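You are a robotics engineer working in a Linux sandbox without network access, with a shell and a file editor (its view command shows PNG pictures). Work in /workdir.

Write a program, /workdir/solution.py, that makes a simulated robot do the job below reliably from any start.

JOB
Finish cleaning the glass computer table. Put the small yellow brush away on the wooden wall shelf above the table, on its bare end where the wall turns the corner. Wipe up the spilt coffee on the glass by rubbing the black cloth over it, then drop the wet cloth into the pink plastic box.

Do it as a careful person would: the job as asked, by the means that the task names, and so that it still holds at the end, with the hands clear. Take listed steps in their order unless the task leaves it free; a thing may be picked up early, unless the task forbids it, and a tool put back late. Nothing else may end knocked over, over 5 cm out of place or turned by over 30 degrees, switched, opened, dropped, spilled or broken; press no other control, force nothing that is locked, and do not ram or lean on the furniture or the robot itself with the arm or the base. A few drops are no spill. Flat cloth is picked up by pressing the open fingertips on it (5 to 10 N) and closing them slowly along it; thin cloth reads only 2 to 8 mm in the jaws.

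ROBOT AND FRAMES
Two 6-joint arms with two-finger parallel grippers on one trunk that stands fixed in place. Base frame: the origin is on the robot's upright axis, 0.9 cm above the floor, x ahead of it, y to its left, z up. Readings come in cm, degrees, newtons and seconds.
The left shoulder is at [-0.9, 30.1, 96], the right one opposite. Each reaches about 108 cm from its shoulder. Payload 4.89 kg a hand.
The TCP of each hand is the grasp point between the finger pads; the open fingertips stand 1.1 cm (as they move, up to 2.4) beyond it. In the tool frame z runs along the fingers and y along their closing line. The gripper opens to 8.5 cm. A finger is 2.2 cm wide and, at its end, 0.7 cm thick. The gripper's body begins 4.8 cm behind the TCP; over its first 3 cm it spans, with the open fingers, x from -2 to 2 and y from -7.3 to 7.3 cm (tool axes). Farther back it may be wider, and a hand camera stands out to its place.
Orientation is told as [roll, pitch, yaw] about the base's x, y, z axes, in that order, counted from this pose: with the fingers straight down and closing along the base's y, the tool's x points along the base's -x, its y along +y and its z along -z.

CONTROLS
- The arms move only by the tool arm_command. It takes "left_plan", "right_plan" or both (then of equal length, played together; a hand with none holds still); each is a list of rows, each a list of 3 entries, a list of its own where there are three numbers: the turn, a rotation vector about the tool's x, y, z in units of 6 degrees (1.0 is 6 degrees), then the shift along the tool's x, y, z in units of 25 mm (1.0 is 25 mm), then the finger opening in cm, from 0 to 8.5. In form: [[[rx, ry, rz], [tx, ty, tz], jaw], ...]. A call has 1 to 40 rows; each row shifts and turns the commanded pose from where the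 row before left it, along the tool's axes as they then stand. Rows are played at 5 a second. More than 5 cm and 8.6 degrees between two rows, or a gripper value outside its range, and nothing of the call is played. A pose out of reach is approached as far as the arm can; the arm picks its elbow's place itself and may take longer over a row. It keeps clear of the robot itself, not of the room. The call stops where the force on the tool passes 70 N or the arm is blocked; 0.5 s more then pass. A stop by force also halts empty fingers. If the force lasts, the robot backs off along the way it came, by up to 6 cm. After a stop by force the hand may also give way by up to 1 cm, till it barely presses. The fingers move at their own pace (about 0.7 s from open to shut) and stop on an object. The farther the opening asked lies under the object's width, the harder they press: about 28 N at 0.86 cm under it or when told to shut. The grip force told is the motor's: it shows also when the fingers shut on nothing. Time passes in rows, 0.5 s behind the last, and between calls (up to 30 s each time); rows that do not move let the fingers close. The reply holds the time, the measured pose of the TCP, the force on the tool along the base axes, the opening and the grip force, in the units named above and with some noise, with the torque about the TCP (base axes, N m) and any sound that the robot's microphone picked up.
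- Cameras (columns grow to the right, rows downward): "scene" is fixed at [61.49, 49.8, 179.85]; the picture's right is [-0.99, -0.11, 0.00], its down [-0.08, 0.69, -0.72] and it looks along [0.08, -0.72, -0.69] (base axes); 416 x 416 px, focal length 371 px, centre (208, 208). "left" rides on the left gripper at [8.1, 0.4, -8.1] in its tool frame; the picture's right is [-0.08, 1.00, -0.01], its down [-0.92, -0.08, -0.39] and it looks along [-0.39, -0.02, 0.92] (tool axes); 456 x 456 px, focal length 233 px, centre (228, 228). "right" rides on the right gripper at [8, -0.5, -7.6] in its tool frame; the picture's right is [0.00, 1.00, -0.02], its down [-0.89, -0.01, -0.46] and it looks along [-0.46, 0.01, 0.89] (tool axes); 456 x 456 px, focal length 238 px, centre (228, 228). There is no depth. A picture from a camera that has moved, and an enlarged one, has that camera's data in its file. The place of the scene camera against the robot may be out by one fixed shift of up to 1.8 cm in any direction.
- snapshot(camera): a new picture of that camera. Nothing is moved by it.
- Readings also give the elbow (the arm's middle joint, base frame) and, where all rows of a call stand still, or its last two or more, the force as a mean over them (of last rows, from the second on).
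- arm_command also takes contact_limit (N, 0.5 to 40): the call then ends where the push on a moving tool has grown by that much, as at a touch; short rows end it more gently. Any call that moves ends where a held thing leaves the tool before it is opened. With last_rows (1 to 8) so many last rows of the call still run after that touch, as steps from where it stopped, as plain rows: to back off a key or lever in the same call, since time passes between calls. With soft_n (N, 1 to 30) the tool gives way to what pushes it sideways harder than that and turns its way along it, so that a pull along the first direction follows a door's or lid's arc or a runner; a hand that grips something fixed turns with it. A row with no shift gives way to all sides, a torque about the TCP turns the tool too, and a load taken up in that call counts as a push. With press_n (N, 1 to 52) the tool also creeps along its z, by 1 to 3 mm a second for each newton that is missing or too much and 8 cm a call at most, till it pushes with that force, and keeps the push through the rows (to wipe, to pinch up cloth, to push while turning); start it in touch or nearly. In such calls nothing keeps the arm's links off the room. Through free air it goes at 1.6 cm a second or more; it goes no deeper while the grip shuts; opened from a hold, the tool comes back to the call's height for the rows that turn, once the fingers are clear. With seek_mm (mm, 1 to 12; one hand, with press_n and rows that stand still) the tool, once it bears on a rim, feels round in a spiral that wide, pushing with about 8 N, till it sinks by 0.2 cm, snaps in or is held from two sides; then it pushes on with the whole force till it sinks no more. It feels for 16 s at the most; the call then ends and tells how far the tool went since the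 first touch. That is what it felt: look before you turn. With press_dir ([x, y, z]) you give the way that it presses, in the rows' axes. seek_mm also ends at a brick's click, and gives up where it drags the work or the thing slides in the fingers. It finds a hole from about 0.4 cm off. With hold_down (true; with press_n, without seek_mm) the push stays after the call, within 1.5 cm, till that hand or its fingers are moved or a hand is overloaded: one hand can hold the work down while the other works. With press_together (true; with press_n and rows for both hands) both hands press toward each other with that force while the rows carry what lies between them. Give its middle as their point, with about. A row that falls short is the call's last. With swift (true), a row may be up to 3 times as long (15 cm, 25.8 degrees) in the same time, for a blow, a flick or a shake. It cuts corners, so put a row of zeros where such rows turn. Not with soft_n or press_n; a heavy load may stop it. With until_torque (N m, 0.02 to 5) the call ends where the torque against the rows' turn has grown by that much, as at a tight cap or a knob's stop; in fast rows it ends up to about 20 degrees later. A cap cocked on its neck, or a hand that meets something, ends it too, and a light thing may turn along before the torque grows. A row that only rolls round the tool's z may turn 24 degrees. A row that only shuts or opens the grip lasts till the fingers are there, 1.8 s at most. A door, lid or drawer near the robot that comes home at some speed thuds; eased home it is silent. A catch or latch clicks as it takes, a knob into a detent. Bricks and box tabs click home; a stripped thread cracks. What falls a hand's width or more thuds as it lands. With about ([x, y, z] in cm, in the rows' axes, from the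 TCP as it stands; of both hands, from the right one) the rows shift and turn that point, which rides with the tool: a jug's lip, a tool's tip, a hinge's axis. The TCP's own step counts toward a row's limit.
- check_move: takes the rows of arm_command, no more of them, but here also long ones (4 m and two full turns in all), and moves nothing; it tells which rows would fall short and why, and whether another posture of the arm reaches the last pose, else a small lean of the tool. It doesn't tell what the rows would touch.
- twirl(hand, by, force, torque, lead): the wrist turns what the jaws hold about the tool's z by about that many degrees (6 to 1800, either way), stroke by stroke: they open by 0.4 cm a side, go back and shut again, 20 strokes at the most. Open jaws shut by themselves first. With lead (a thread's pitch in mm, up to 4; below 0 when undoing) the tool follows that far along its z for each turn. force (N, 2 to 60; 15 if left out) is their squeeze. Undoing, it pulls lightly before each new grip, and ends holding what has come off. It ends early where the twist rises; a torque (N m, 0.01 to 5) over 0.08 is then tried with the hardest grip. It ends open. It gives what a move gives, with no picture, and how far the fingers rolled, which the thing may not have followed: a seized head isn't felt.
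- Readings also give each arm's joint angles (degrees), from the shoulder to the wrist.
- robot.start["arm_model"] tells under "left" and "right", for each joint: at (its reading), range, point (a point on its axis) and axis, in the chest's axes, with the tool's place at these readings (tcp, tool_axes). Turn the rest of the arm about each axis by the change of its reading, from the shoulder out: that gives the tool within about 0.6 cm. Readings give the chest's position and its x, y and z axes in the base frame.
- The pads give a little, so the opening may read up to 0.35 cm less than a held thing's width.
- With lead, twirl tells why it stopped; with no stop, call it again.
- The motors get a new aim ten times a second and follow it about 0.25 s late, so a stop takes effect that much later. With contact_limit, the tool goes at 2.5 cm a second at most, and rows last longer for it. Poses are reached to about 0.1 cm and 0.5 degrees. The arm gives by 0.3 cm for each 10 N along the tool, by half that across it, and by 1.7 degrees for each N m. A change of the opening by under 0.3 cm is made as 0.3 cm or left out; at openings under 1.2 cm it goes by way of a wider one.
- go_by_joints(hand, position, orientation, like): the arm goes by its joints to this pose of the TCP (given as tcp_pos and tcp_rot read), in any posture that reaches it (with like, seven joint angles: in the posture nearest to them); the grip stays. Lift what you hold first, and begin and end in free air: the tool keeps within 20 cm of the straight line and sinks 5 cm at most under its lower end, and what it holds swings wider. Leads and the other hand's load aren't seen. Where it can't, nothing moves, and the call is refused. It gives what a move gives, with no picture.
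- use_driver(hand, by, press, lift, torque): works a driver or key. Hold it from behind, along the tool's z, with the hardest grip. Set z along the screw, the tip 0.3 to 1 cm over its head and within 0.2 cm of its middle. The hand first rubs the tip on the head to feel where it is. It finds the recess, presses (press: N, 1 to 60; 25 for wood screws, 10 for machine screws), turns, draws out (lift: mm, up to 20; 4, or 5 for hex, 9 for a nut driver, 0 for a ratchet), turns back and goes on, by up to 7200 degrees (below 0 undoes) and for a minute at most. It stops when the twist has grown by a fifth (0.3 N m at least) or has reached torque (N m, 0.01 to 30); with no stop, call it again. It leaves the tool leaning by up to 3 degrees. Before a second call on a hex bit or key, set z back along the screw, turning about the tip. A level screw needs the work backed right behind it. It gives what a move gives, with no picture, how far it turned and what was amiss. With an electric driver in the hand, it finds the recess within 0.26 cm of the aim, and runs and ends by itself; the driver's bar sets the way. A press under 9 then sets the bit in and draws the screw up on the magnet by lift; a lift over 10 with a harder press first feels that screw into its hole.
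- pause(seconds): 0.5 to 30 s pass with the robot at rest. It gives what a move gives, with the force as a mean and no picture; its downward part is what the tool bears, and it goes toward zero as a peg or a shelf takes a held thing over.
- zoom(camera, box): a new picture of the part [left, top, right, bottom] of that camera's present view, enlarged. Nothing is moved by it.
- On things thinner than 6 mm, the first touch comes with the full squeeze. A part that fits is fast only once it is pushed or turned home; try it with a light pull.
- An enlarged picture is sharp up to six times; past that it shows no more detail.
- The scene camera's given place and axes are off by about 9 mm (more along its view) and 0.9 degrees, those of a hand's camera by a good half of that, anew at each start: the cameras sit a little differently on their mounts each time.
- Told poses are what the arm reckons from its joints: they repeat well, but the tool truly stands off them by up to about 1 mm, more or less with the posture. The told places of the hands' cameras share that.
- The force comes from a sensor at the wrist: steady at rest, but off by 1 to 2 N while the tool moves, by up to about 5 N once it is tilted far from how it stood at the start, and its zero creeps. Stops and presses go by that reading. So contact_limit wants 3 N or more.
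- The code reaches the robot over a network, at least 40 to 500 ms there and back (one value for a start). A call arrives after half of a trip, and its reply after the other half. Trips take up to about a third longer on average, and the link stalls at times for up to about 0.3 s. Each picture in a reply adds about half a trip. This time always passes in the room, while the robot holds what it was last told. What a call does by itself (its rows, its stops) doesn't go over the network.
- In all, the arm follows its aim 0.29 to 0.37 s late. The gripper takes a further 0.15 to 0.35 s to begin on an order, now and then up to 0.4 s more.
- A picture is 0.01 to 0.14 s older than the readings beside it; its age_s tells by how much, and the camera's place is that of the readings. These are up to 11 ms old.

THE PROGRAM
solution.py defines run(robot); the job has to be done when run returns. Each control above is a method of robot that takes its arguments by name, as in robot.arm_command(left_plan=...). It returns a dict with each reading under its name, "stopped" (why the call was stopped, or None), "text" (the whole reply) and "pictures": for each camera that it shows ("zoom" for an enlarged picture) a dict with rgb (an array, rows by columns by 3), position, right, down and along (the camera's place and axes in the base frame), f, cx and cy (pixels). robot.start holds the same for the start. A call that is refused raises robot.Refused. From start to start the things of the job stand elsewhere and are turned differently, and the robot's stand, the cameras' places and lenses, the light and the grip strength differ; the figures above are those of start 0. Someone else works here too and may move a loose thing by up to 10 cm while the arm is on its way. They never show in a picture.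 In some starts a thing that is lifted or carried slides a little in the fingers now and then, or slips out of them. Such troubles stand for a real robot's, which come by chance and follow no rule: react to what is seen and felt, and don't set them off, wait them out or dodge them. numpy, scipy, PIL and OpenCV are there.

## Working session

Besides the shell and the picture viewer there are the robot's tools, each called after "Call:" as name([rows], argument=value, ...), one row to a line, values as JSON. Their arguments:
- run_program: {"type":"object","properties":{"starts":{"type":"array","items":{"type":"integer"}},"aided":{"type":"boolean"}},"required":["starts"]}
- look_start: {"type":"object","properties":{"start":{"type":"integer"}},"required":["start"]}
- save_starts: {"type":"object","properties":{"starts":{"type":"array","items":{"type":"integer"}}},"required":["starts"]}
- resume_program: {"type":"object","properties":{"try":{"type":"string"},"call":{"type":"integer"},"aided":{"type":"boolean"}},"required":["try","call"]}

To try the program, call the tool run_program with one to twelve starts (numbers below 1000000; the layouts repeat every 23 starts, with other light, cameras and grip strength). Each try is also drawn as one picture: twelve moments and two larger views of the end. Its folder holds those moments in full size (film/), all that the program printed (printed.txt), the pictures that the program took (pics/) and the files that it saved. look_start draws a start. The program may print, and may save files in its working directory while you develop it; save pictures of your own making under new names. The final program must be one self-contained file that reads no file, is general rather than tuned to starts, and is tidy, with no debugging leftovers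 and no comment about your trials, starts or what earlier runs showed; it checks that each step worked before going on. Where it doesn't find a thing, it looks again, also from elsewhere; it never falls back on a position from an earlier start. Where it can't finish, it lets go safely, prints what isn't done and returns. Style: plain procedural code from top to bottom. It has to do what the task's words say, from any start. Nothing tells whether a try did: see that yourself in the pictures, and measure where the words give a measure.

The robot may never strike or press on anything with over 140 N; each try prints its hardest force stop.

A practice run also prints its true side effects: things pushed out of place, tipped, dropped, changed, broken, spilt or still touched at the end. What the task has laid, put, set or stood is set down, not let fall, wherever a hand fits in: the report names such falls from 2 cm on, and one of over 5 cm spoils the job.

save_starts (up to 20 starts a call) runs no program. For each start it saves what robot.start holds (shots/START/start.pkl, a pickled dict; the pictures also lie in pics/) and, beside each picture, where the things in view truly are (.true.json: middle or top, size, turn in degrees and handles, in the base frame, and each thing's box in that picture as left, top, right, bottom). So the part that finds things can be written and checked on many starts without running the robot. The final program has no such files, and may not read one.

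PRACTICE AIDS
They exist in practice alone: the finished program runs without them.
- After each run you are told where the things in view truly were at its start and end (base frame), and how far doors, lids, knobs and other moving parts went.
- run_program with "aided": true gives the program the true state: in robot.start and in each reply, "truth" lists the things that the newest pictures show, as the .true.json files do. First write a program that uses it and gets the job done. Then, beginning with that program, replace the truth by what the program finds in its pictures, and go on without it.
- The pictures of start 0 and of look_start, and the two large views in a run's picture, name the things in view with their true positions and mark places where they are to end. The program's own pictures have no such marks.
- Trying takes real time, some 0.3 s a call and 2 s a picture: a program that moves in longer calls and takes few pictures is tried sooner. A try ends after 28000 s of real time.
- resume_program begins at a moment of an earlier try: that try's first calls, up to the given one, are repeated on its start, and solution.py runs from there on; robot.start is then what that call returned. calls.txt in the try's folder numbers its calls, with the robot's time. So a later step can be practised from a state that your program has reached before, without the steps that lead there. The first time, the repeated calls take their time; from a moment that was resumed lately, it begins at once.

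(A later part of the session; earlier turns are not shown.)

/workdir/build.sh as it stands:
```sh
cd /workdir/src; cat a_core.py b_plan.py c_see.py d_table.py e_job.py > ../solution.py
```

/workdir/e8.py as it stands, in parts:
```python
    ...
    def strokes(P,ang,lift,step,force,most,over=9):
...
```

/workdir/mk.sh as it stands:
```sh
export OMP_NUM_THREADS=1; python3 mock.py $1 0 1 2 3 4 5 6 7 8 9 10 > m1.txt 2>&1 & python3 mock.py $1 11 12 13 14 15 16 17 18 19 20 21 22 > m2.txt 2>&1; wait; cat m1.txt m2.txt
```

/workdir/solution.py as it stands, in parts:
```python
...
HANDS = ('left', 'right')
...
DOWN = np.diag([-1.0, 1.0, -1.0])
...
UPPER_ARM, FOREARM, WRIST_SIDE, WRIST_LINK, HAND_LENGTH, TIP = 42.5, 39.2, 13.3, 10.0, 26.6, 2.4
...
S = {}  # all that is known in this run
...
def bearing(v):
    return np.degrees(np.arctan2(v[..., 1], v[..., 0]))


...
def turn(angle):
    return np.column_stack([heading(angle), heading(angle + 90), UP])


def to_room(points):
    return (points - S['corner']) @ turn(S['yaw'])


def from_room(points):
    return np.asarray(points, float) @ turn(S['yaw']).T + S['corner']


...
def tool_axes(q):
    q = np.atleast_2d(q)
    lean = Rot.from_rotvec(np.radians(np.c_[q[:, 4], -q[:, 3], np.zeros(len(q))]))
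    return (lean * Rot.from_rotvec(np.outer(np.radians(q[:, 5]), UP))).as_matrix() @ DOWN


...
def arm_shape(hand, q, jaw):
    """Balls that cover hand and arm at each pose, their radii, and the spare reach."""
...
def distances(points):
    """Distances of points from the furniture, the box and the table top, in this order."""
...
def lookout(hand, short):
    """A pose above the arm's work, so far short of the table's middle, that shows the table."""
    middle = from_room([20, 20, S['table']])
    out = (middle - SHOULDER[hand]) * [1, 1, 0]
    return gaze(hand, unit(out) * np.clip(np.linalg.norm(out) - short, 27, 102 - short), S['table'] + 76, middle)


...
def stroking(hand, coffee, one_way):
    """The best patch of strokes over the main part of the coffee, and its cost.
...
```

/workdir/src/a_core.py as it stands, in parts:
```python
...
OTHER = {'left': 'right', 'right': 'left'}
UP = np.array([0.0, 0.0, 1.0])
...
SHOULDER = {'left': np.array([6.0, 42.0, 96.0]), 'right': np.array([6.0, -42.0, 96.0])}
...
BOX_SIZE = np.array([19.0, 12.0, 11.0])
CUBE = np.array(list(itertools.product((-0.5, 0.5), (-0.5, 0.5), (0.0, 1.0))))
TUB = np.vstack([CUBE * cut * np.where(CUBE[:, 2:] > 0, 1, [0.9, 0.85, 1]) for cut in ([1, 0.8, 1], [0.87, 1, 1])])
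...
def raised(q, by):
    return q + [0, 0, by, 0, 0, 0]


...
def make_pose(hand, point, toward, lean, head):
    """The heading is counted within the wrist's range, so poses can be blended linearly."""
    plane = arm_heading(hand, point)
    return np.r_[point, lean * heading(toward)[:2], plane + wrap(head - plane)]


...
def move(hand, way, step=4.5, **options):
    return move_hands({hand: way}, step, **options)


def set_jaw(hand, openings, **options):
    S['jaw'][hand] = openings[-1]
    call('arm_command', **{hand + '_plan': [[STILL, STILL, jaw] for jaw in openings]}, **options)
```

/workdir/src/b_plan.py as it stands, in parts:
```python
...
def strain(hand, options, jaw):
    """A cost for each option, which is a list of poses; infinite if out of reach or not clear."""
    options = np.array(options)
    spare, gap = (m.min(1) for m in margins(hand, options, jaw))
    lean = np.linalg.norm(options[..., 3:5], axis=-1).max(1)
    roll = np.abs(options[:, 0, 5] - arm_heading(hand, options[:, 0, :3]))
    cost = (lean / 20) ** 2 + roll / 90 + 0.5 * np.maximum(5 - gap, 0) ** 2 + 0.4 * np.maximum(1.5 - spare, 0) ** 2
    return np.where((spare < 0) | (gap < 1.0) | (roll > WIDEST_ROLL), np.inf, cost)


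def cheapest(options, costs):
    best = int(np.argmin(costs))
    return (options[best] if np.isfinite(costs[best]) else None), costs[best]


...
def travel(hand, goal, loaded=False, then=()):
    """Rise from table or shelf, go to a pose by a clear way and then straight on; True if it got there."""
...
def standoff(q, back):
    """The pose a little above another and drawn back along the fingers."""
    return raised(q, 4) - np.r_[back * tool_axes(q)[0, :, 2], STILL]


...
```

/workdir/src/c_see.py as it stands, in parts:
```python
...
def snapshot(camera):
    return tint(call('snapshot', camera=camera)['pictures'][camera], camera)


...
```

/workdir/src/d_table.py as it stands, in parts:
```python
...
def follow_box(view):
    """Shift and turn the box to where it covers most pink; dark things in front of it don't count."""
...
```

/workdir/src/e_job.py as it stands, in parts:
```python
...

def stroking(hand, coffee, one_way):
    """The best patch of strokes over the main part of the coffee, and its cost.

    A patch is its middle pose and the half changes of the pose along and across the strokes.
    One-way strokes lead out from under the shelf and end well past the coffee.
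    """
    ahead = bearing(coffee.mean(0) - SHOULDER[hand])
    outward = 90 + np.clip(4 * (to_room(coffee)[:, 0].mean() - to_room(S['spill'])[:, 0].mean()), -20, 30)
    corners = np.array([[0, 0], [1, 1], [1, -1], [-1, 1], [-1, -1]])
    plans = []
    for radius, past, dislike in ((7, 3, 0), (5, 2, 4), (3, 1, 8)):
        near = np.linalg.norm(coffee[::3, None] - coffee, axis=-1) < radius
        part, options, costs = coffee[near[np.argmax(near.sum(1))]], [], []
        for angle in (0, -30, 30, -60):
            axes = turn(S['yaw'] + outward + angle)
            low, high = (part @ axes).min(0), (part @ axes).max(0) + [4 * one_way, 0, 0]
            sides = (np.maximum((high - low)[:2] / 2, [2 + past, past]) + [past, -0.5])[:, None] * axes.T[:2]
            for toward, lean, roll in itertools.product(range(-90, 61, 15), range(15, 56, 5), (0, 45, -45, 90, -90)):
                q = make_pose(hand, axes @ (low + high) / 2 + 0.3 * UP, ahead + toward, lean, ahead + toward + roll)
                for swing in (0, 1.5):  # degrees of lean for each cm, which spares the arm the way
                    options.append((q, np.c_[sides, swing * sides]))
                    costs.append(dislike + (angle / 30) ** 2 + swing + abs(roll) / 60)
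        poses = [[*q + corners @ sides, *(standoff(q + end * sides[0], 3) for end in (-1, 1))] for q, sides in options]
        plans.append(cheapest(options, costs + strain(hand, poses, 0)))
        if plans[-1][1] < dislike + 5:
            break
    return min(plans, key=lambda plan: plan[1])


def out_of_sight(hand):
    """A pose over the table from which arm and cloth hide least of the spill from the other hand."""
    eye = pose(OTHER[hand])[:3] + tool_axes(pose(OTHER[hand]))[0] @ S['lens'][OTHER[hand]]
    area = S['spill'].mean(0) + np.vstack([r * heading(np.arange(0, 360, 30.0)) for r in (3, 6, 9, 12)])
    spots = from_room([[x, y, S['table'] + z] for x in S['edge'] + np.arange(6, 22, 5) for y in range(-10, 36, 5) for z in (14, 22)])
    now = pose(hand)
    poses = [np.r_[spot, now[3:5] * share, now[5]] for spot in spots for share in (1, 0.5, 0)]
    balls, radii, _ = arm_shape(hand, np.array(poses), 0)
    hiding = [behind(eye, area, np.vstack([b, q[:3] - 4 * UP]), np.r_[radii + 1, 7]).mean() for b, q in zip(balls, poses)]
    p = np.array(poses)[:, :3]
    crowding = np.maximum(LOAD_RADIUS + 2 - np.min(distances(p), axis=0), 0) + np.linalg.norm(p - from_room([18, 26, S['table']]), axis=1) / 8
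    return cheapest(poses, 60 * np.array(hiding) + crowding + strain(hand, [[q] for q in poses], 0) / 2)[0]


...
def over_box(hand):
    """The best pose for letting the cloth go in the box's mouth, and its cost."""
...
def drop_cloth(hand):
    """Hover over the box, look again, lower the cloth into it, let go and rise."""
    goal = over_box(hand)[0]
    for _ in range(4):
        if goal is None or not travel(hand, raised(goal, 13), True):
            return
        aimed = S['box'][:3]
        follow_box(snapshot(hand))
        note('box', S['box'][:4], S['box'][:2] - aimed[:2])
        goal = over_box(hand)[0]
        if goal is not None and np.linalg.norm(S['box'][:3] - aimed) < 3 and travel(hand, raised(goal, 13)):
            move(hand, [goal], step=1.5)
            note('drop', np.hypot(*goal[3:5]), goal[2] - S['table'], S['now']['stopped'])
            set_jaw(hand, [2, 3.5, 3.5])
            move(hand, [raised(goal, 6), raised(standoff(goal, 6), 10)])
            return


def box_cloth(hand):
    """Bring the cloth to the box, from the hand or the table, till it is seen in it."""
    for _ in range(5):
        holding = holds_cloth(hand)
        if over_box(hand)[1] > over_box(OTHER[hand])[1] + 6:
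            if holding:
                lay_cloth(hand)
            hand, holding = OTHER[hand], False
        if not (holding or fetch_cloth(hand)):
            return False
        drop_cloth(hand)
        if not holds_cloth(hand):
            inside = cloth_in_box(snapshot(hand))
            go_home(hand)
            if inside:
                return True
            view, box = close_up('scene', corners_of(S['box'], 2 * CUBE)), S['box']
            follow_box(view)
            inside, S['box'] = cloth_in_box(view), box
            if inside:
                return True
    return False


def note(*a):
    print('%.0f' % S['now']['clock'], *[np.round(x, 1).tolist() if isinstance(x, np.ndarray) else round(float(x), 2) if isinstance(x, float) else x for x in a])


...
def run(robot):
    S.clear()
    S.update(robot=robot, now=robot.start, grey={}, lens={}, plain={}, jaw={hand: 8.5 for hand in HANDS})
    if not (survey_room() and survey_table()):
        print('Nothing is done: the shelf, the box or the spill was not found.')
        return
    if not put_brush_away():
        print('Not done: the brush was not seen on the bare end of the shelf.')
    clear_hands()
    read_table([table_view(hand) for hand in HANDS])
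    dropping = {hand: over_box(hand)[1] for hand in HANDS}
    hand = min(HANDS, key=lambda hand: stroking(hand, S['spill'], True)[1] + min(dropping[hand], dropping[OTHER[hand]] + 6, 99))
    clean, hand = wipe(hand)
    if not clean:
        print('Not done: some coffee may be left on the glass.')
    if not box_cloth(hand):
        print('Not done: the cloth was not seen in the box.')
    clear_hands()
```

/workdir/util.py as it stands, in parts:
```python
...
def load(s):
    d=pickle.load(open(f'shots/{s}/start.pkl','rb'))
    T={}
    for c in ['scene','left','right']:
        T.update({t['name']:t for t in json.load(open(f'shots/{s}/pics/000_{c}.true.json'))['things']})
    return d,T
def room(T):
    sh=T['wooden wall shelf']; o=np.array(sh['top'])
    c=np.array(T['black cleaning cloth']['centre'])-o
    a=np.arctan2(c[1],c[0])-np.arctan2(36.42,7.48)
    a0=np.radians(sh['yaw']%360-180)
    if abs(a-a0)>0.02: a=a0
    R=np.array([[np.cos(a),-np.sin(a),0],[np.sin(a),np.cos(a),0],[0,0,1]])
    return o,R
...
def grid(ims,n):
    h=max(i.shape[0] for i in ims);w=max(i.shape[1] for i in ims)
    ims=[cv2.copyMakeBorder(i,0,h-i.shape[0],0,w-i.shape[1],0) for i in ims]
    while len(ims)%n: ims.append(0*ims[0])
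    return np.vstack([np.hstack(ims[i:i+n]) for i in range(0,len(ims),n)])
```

```bash
cd /workdir && cat > t17.py <<'E'
import sys
from util import load,room
import numpy as np
np.set_printoptions(precision=1,suppress=True,linewidth=170)
exec(open('solution.py').read())
for s in (0,22,5): print(s,load(s)[1]['pink plastic box'])
s=5
d,T=load(s);o,R=room(T);b=T['pink plastic box'];t=o[2]-41.1
S.clear();S.update(now=dict(d),lens={h:np.array([8,0,-10.5]) for h in HANDS},yaw=bearing(R[:,0]),corner=(o+R@[-15,13,0])*[1,1,0],shelf=o[2],table=t,depth=27.5,box=np.r_[b['centre'][:2],t,b['yaw']+90,b['size'][1],b['size'][0],b['size'][2]])
g=grid();S['spill']=g[np.linalg.norm(g-(o+R@[4.5,20.5,-41.1]),axis=-1)<5]
for h in HANDS:
    q=lookout(h,55);A=tool_axes(q)[0];S['now'][h+'_tcp_pos']=q[:3]-TIP*A[:,2];S['now'][h+'_tcp_rot']=Rot.from_matrix(A@DOWN).as_euler('xyz',degrees=True)
hand='right'
def show(q):
    balls,r,sp=arm_shape(hand,q[None],0);D=np.array(distances(balls[0]))-r;D[2]+=1.5;D[2,:4]=99
    print(to_room(q[:3]),q[3:5]@turn(S['yaw'])[:2,:2],[(int(x.argmin()),round(x.min(),1),to_room(balls[0,x.argmin()]).round().tolist()) for x in D])
for c,r in (([19.5,7.5],5),([24,3.5],3.5),([22,12],4),([17,2],3)):
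  for ow in (True,False):
    cof=g[np.linalg.norm(g-from_room([*c,t]),axis=-1)<r]
    p,cost=stroking(hand,cof,ow);print(c,ow,cost)
    if p is None: continue
    if c[0]==19.5 and ow:
        for k in ([1,1],[1,-1],[-1,1],[-1,-1]):show(p[0]+np.array(k)@p[1])
    else: print(p[0][3:5]@turn(S['yaw'])[:2,:2],p[1][:,:2]@turn(S['yaw'])[:2,:2],p[1][0,3]!=0)
E
python3 t17.py | sed 's/np.float64//g'
```

```text
0 {'name': 'pink plastic box', 'centre': [100.0, 7.5, 79.7], 'size': [12.4, 19.6, 11.3], 'yaw': -97.0, 'tilt': 0, 'foot_top_z': [74.1, 85.4], 'box': [280, 292, 327, 349]}
22 {'name': 'pink plastic box', 'centre': [100.4, 24.7, 79.4], 'size': [11.2, 17.7, 10.2], 'yaw': -85.0, 'tilt': 0, 'foot_top_z': [74.3, 84.5], 'box': [290, 326, 305, 360]}
5 {'name': 'pink plastic box', 'centre': [78.2, -72.1, 80.8], 'size': [12.0, 19.1, 11.0], 'yaw': -142.0, 'tilt': 0, 'foot_top_z': [75.3, 86.3], 'box': [95, 286, 148, 335]}
[19.5, 7.5] True 13.964732562936415
[15.  19.2 75.6] [  3.8 -49.9] [(24, (13.9), [0.0, 18.0, 121.0]), (7, (14.9), [18.0, 30.0, 80.0]), (12, (2.0), [8.0, 32.0, 79.0])]
[24.  19.2 75.6] [  3.8 -49.9] [(0, (11.9), [24.0, 20.0, 77.0]), (9, (6.7), [23.0, 33.0, 87.0]), (12, (2.0), [17.0, 32.0, 79.0])]
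[15.  -0.5 75.6] [  3.8 -49.9] [(23, (1.4), [1.0, 6.0, 116.0]), (11, (21.9), [13.0, 21.0, 94.0]), (12, (2.0), [8.0, 12.0, 79.0])]
[24.  -0.5 75.6] [  3.8 -49.9] [(23, (1.4), [6.0, 6.0, 115.0]), (11, (15.9), [22.0, 21.0, 94.0]), (12, (2.0), [17.0, 12.0, 79.0])]
[19.5, 7.5] False 14.23076100319921
[  3.8 -49.9] [[-0.   8. ]
 [-4.5  0. ]] False
[24, 3.5] True 23.65738366265174
[ 11.1 -43.6] [[-1.8  5.6]
 [-2.3 -0.7]] True
[24, 3.5] False 23.074838026698647
[28.6 27.9] [[-1.2  3.8]
 [-2.3 -0.7]] True
[22, 12] True 8.371807449487896
[ 18.6 -41. ] [[-1.6  8.8]
 [-3.4 -0.6]] False
[22, 12] False 9.940532036948712
[  7.4 -44.4] [[ 2.7  7.5]
 [-3.2  1.2]] False
[17, 2] True 14.19477257427293
[21.7 33.6] [[ 1.4  7.9]
 [-2.5  0.4]] True
[17, 2] False 11.756984412906037
[19.  29.4] [[-2.7  7.5]
 [-2.3 -0.9]] True
```

```bash
cd /workdir && cat > ed.py <<'E'
def sub(f,a,b,cnt=1):
    s=open(f).read();assert a in s,(f,a);open(f,'w').write(s.replace(a,b,cnt))
def cut(f,a,b,new):
    s=open(f).read();i=s.index(a);j=s.index(b,i) if b else len(s);open(f,'w').write(s[:i]+new+s[j:])
A,B,C,D,E=['src/'+n+'.py' for n in ('a_core','b_plan','c_see','d_table','e_job')]
E
python3 - <<'X'
from ed import *
sub(B,"    cost = (lean / 20) ** 2 + roll / 90 + 0.5 * np.maximum(5 - gap, 0) ** 2 + 0.4 * np.maximum(1.5 - spare, 0) ** 2\n",
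"    cost = (lean / 20) ** 2 + roll / 90 + 0.4 * np.maximum(1.5 - spare, 0) ** 2\n    cost += 0.5 * np.maximum(5 - gap, 0) ** 2 + 6 * np.maximum(2.5 - gap, 0) ** 2\n")
sub(E,"((7, 3, 0), (5, 2, 4), (3, 1, 8))","((7, 3, 0), (7, 1.5, 2), (3.5, 1, 8))")
sub(E,"for angle in (0, -30, 30, -60):","for angle, detour in ((0, 0), (30, 1.5), (-30, 3), (-60, 7)):")
sub(E,"(part @ axes).max(0) + [4 * one_way, 0, 0]","(part @ axes).max(0) + [(7 - past) * one_way, 0, 0]")
sub(E,"for swing in (0, 1.5):  # degrees","for swing in ([0, 0], [1.5, 0], [1.5, 1.5]):  # degrees")
sub(E,"np.c_[sides, swing * sides]","np.c_[sides, np.diag(swing) @ sides]")
sub(E,"dislike + (angle / 30) ** 2 + swing + abs(roll) / 60","dislike + detour + swing[0] + abs(roll) / 60")
sub(E,"if plans[-1][1] < dislike + 5:","if plans[-1][1] < 2 * dislike + 5:")
cut(E,"        aimed = S['box'][:3]\n","            set_jaw(hand, [2, 3.5",'''        aimed = S['box']
        follow_box(snapshot(hand))
        note('box', S['box'][:4], (S['box'] - aimed)[[0, 1, 3]])
        steady = np.linalg.norm((S['box'] - aimed)[:2]) < 3.5
        if steady:
            S['box'] = (S['box'] + aimed) / 2
        goal = over_box(hand)[0]
        if steady and goal is not None and travel(hand, raised(goal, 13), then=[raised(goal, 8)]):
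            move(hand, [goal], step=0.5, contact_limit=5)
            note('drop', np.hypot(*goal[3:5]), goal[2] - S['table'], S['now']['stopped'])
''')
X
sh build.sh; python3 t17.py | sed 's/np.float64//g' | tail -n +4; sh mk.sh | sed 's/{lS[^}]*} {lS[^}]*} //' | cut -c1-230
```

```text
[19.5, 7.5] True 13.699599602629663
[15.  19.2 75.6] [  3.8 -49.9] [(24, (13.9), [0.0, 18.0, 121.0]), (9, (15.5), [14.0, 33.0, 87.0]), (5, (2.5), [14.0, 26.0, 78.0])]
[24.  19.2 75.6] [  3.8 -49.9] [(0, (11.8), [24.0, 20.0, 77.0]), (9, (6.7), [23.0, 33.0, 87.0]), (5, (2.5), [23.0, 26.0, 78.0])]
[15.   1.  75.6] [  3.8 -49.9] [(23, (2.4), [1.0, 7.0, 116.0]), (11, (21.1), [13.0, 23.0, 94.0]), (5, (2.5), [14.0, 8.0, 78.0])]
[24.   1.  75.6] [  3.8 -49.9] [(23, (2.3), [6.0, 7.0, 115.0]), (11, (14.8), [22.0, 23.0, 94.0]), (5, (2.5), [23.0, 8.0, 78.0])]
[19.5, 7.5] False 13.73943071553272
[  3.8 -49.9] [[-0.   6.4]
 [-4.5  0. ]] False
[24, 3.5] True 30.795797808299934
[ 11.1 -43.6] [[ 1.6  7.5]
 [-2.9  0.6]] True
[24, 3.5] False 31.63937714736612
[ 12.4 -48.4] [[ 1.   4.9]
 [-2.9  0.6]] True
[22, 12] True 8.371807449487896
[ 18.6 -41. ] [[-1.6  8.8]
 [-3.4 -0.6]] False
[22, 12] False 9.058577669956527
[  6.6 -39.5] [[-0.9  5.3]
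 [-3.4 -0.6]] False
[17, 2] True 14.911691435259925
[21.7 33.6] [[ 1.4  7.9]
 [-2.5  0.4]] True
[17, 2] False 9.415942246931596
[16.3 25.2] [[ 0.9  4.9]
 [-2.4  0.4]] False
0 t189 cpu13 gap2.7@181[42. 42. 83.]box_cloth/drop_cloth sp-1.0 | r:b l15 >[14, -9, 0] l15 l:c l25 {lS c3 l30 a90} {lR c3 l30 a90} >[42, 42, 9] l30
1 t190 cpu12 gap2.4@183[42. 42. 83.]box_cloth/drop_cloth sp-0.6 | r:b l15 >[14, -9, 0] l15 l:c l25 {lS c2 l25 a90} {lR c2 l25 a90} >[42, 42, 8] l15
2 t222 cpu15 gap1.7@89[22. 12. 82.]wipe/sweep/land/move sp-0.9 | r:b l10 >[14, -9, 0] l10 r:c l25 {rS c3 l25 a90} {rS c3 l25 a90} {rS c3 l25 a90} {rR c3 l25 a90} >[10, 20, 0] l25 l:c l25 >[42, 42, 9] l30
3 t190 cpu12 gap2.5@183[42. 42. 83.]box_cloth/drop_cloth sp-0.3 | r:b l15 >[14, -11, 0] l15 l:c l25 {lS c2 l25 a90} {lR c2 l25 a90} >[42, 42, 8] l15
4 t189 cpu12 gap3.1@182[43. 42. 83.]box_cloth/drop_cloth sp-0.7 | r:b l25 >[14, -14, 0] l25 l:c l25 {lS c2 l25 a90} {lR c2 l25 a90} >[43, 42, 9] l20
5 t191 cpu25 gap2.1@52[24.  1. 75.]wipe/sweep/land/touch/move sp4.6 | r:b l0 >[14, -14, 0] l0 r:c l25 {rS c13 l50 a90} {rS c13 l50 a90} {rS c13 l50 a90} {rR c13 l50 a90} >[42, 42, 9] l0
6 t189 cpu12 gap2.8@181[42. 42. 84.]box_cloth/drop_cloth sp0.7 | r:b l15 >[14, -9, 0] l15 l:c l25 {lS c2 l25 a90} {lR c2 l25 a90} >[42, 42, 9] l20
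7 t197 cpu14 gap1.9@54[21. 12. 82.]wipe/sweep/land/move sp-0.7 | r:b l10 >[14, -9, 0] l10 r:c l25 {rS c3 l30 a90} {rS c3 l30 a90} {rS c3 l30 a90} {rR c3 l30 a90} >[42, 42, 15] l60
8 t215 cpu13 gap3.0@208[43. 42. 84.]box_cloth/drop_cloth sp0.2 | l:b l0 >[14, 32, 0] l0 r:b l20 >[14, -11, 0] l20 l:c l25 {lS c2 l25 a90} {lR c2 l25 a90} >[43, 42, 9] l25
9 t192 cpu12 gap2.4@184[42. 42. 83.]box_cloth/drop_cloth sp-0.8 | r:b l15 >[14, -11, 0] l15 l:c l25 {lS c4 l35 a90} {lR c4 l35 a90} >[42, 42, 8] l25
10 t190 cpu18 gap2.5@181[43. 42. 85.]box_cloth/drop_cloth/move sp0.3 | r:b l15 >[14, -9, 0] l15 l:c l25 {lS c6 l30 a60} {lR c6 l30 a60} >[43, 42, 10] l35
11 t190 cpu12 gap2.8@183[42. 42. 84.]box_cloth/drop_cloth sp0.2 | r:b l15 >[14, -11, 0] l15 l:c l25 {lS c2 l30 a90} {lR c2 l30 a90} >[42, 42, 9] l20
12 t193 cpu13 gap2.9@186[43. 42. 85.]box_cloth/drop_cloth sp-0.3 | r:b l10 >[14, -9, 0] l10 l:c l25 {lS c2 l30 a90} {lR c2 l30 a90} >[43, 42, 10] l30
13 t189 cpu12 gap2.4@181[42. 42. 83.]box_cloth/drop_cloth sp-0.9 | r:b l15 >[14, -9, 0] l15 l:c l25 {lS c2 l25 a90} {lR c2 l25 a90} >[42, 42, 8] l15
14 t198 cpu14 gap2.3@190[42. 42. 86.]box_cloth/drop_cloth sp-0.3 | r:b l10 >[14, -9, 0] l10 r:c l25 {rS c3 l30 a90} {rS c3 l30 a90} {rS c3 l30 a90} {rR c3 l30 a90} >[42, 42, 11] l45
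15 t189 cpu12 gap2.7@180[43. 42. 84.]box_cloth/drop_cloth/move sp-0.7 | r:b l15 >[14, -11, 0] l15 l:c l25 {lS c2 l30 a90} {lR c3 l30 a90} >[43, 42, 10] l30
16 t193 cpu18 gap2.7@186[43. 42. 85.]box_cloth/drop_cloth sp-0.5 | r:b l15 >[14, -11, 0] l15 l:c l25 {lS c6 l40 a90} {lR c7 l40 a90} >[43, 42, 10] l35
17 t189 cpu12 gap2.3@181[42. 42. 84.]box_cloth/drop_cloth sp-0.4 | r:b l15 >[11, -9, 0] l15 l:c l25 {lS c2 l25 a90} {lR c2 l25 a90} >[42, 42, 8] l30
18 t188 cpu12 gap3.0@181[42. 42. 85.]box_cloth/drop_cloth sp-1.7 | r:b l20 >[14, -11, 0] l20 l:c l25 {lS c2 l25 a90} {lR c2 l25 a90} >[42, 42, 9] l10
19 t190 cpu12 gap2.8@183[43. 42. 84.]box_cloth/drop_cloth sp-0.1 | r:b l15 >[14, -9, 0] l15 l:c l25 {lS c2 l30 a90} {lR c3 l30 a90} >[43, 42, 9] l30
20 t217 cpu13 gap2.7@210[42. 42. 85.]box_cloth/drop_cloth sp-1.4 | l:b l0 >[14, 32, 0] l0 r:b l10 >[14, -9, 0] l10 l:c l25 {lS c2 l25 a90} {lR c2 l30 a90} >[42, 42, 9] l15
21 t192 cpu12 gap2.3@185[42. 42. 83.]box_cloth/drop_cloth sp-0.4 | r:b l10 >[14, -9, 0] l10 l:c l25 {lS c3 l30 a90} {lR c3 l30 a90} >[42, 42, 8] l25
22 t215 cpu13 gap2.4@208[42. 42. 82.]box_cloth/drop_cloth sp0.3 | l:b l0 >[14, 32, 0] l0 r:b l15 >[14, -9, 0] l15 l:c l25 {lS c2 l30 a90} {lR c2 l30 a90} >[42, 42, 8] l20
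```

```bash
cd /workdir && python3 - <<'X'
from ed import *
sub(E,"dropping[OTHER[hand]] + 6, 99","dropping[OTHER[hand]] + 15, 99")
sub(E,"over_box(OTHER[hand])[1] + 6:","over_box(OTHER[hand])[1] + 15:")
cut(E,"def stroking","def out_of_sight",'''def stroking(hand, coffee, one_way):
    """The best patch of strokes over the main part of the coffee, and its cost.

    A patch is its middle pose and the half changes of the pose along and across the strokes.
    One-way strokes lead out from under the shelf and end well past the coffee.
    """
    outward = 90 + np.clip(4 * (to_room(coffee)[:, 0].mean() - to_room(S['spill'])[:, 0].mean()), -20, 30)
    best = None, np.inf
    for radius, past, skimping in ((7, 3, 0), (7, 1.5, 2), (3.5, 1, 8)):
        near = np.linalg.norm(coffee[::3, None] - coffee, axis=-1) < radius
        part = coffee[near[np.argmax(near.sum(1))]]
        for angle, detour in ((0, 0), (30, 1.5), (-30, 3), (60, 6), (-60, 7)):
            axes = turn(S['yaw'] + outward + angle)
            low, high = (part @ axes).min(0), (part @ axes).max(0) + [(7 - past) * one_way, 0, 0]
            middle = axes @ (low + high) / 2 + 0.3 * UP
            sides = (np.maximum((high - low)[:2] / 2, [2 + past, past]) + [past, -0.5])[:, None] * axes.T[:2]
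            dislike = skimping + detour + 3 * max(S['edge'] + 8 - to_room(middle + SQUARE @ sides)[:, 0].min(), 0)
            if dislike < best[1]:
                patch, cost = posed_patch(hand, middle, sides)
                best = min(best, (patch, dislike + cost), key=lambda plan: plan[1])
    return best


def posed_patch(hand, middle, sides):
    """The best way to hold the hand over a rectangle of the table, as a patch, and its cost."""
    ahead, patches, costs = bearing(middle - SHOULDER[hand]), [], []
    for toward, lean, roll in itertools.product(range(-90, 61, 15), range(15, 56, 5), (0, 45, -45, 90, -90)):
        q = make_pose(hand, middle, ahead + toward, lean, ahead + toward + roll)
        for swing in ([0, 0], [1.5, 0], [1.5, 1.5]):  # degrees of lean for each cm, which spares the arm the way
            patches.append((q, np.c_[sides, np.diag(swing) @ sides]))
            costs.append(swing[0] + abs(roll) / 60)
    poses = [np.vstack([q + SQUARE @ spans, standoff(q, 3) + SQUARE @ spans]) for q, spans in patches]
    return cheapest(patches, costs + strain(hand, poses, 0))


''')
sub(A,"CUBE = np.array","SQUARE = np.array(list(itertools.product((-1, 0, 1), (-1, 1))))\nCUBE = np.array")
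X
sh build.sh; python3 t17.py | sed 's/np.float64//g' | tail -n +9; export OMP_NUM_THREADS=1; (python3 mock.py 2 5 7 10 & python3 mock.py 14 16 0 22; wait) | sed 's/{.S[^}]*} {.S[^}]*} //' | cut -c1-230
```

```text
14 t201 cpu17 gap2.3@194[42. 42. 86.]box_cloth/drop_cloth sp-0.3 | r:b l10 >[14, -9, 0] l10 r:c l25 {rS c4 l35 a90} {rR c4 l35 a90} >[42, 42, 11] l45
2 t193 cpu20 gap2.6@186[42. 42. 84.]box_cloth/drop_cloth sp-0.9 | r:b l10 >[14, -9, 0] l10 l:c l25 {lS c9 l40 a60} {lR c9 l40 a60} >[42, 42, 9] l30
16 t191 cpu17 gap2.7@184[43. 42. 85.]box_cloth/drop_cloth sp-0.5 | r:b l15 >[14, -11, 0] l15 l:c l25 {lS c6 l40 a90} {lR c7 l40 a90} >[43, 42, 10] l35
0 t189 cpu12 gap2.7@182[42. 42. 83.]box_cloth/drop_cloth sp-1.0 | r:b l15 >[14, -9, 0] l15 l:c l25 {lS c3 l30 a90} {lR c3 l30 a90} >[42, 42, 9] l30
5 t192 cpu29 gap2.1@53[24.  8. 75.]wipe/sweep/press_along/move sp4.6 | r:b l0 >[14, -14, 0] l0 r:c l25 {rS c13 l50 a90} {rR c13 l50 a90} >[42, 42, 9] l0
22 t215 cpu11 gap2.4@208[42. 42. 82.]box_cloth/drop_cloth sp0.3 | l:b l0 >[14, 32, 0] l0 r:b l15 >[14, -9, 0] l15 l:c l25 {lS c2 l30 a90} {lR c2 l30 a90} >[42, 42, 8] l20
7 t199 cpu17 gap2.4@193[ 37.  40. 107.]box_cloth/drop_cloth/move sp-0.7 | r:b l10 >[14, -9, 0] l10 r:c l25 {rS c4 l35 a90} {rR c4 l35 a90} >[42, 42, 15] l60
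10 t190 cpu16 gap2.5@181[43. 42. 85.]box_cloth/drop_cloth/move sp0.3 | r:b l15 >[14, -9, 0] l15 l:c l25 {lS c6 l30 a60} {lR c6 l30 a60} >[43, 42, 10] l35Traceback (most recent call last):
  File "/workdir/t17.py", line 20, in <module>
    p,cost=stroking(hand,cof,ow);print(c,ow,cost)
           ~~~~~~~~^^^^^^^^^^^^^
  File "<string>", line 954, in stroking
KeyError: 'edge'
```

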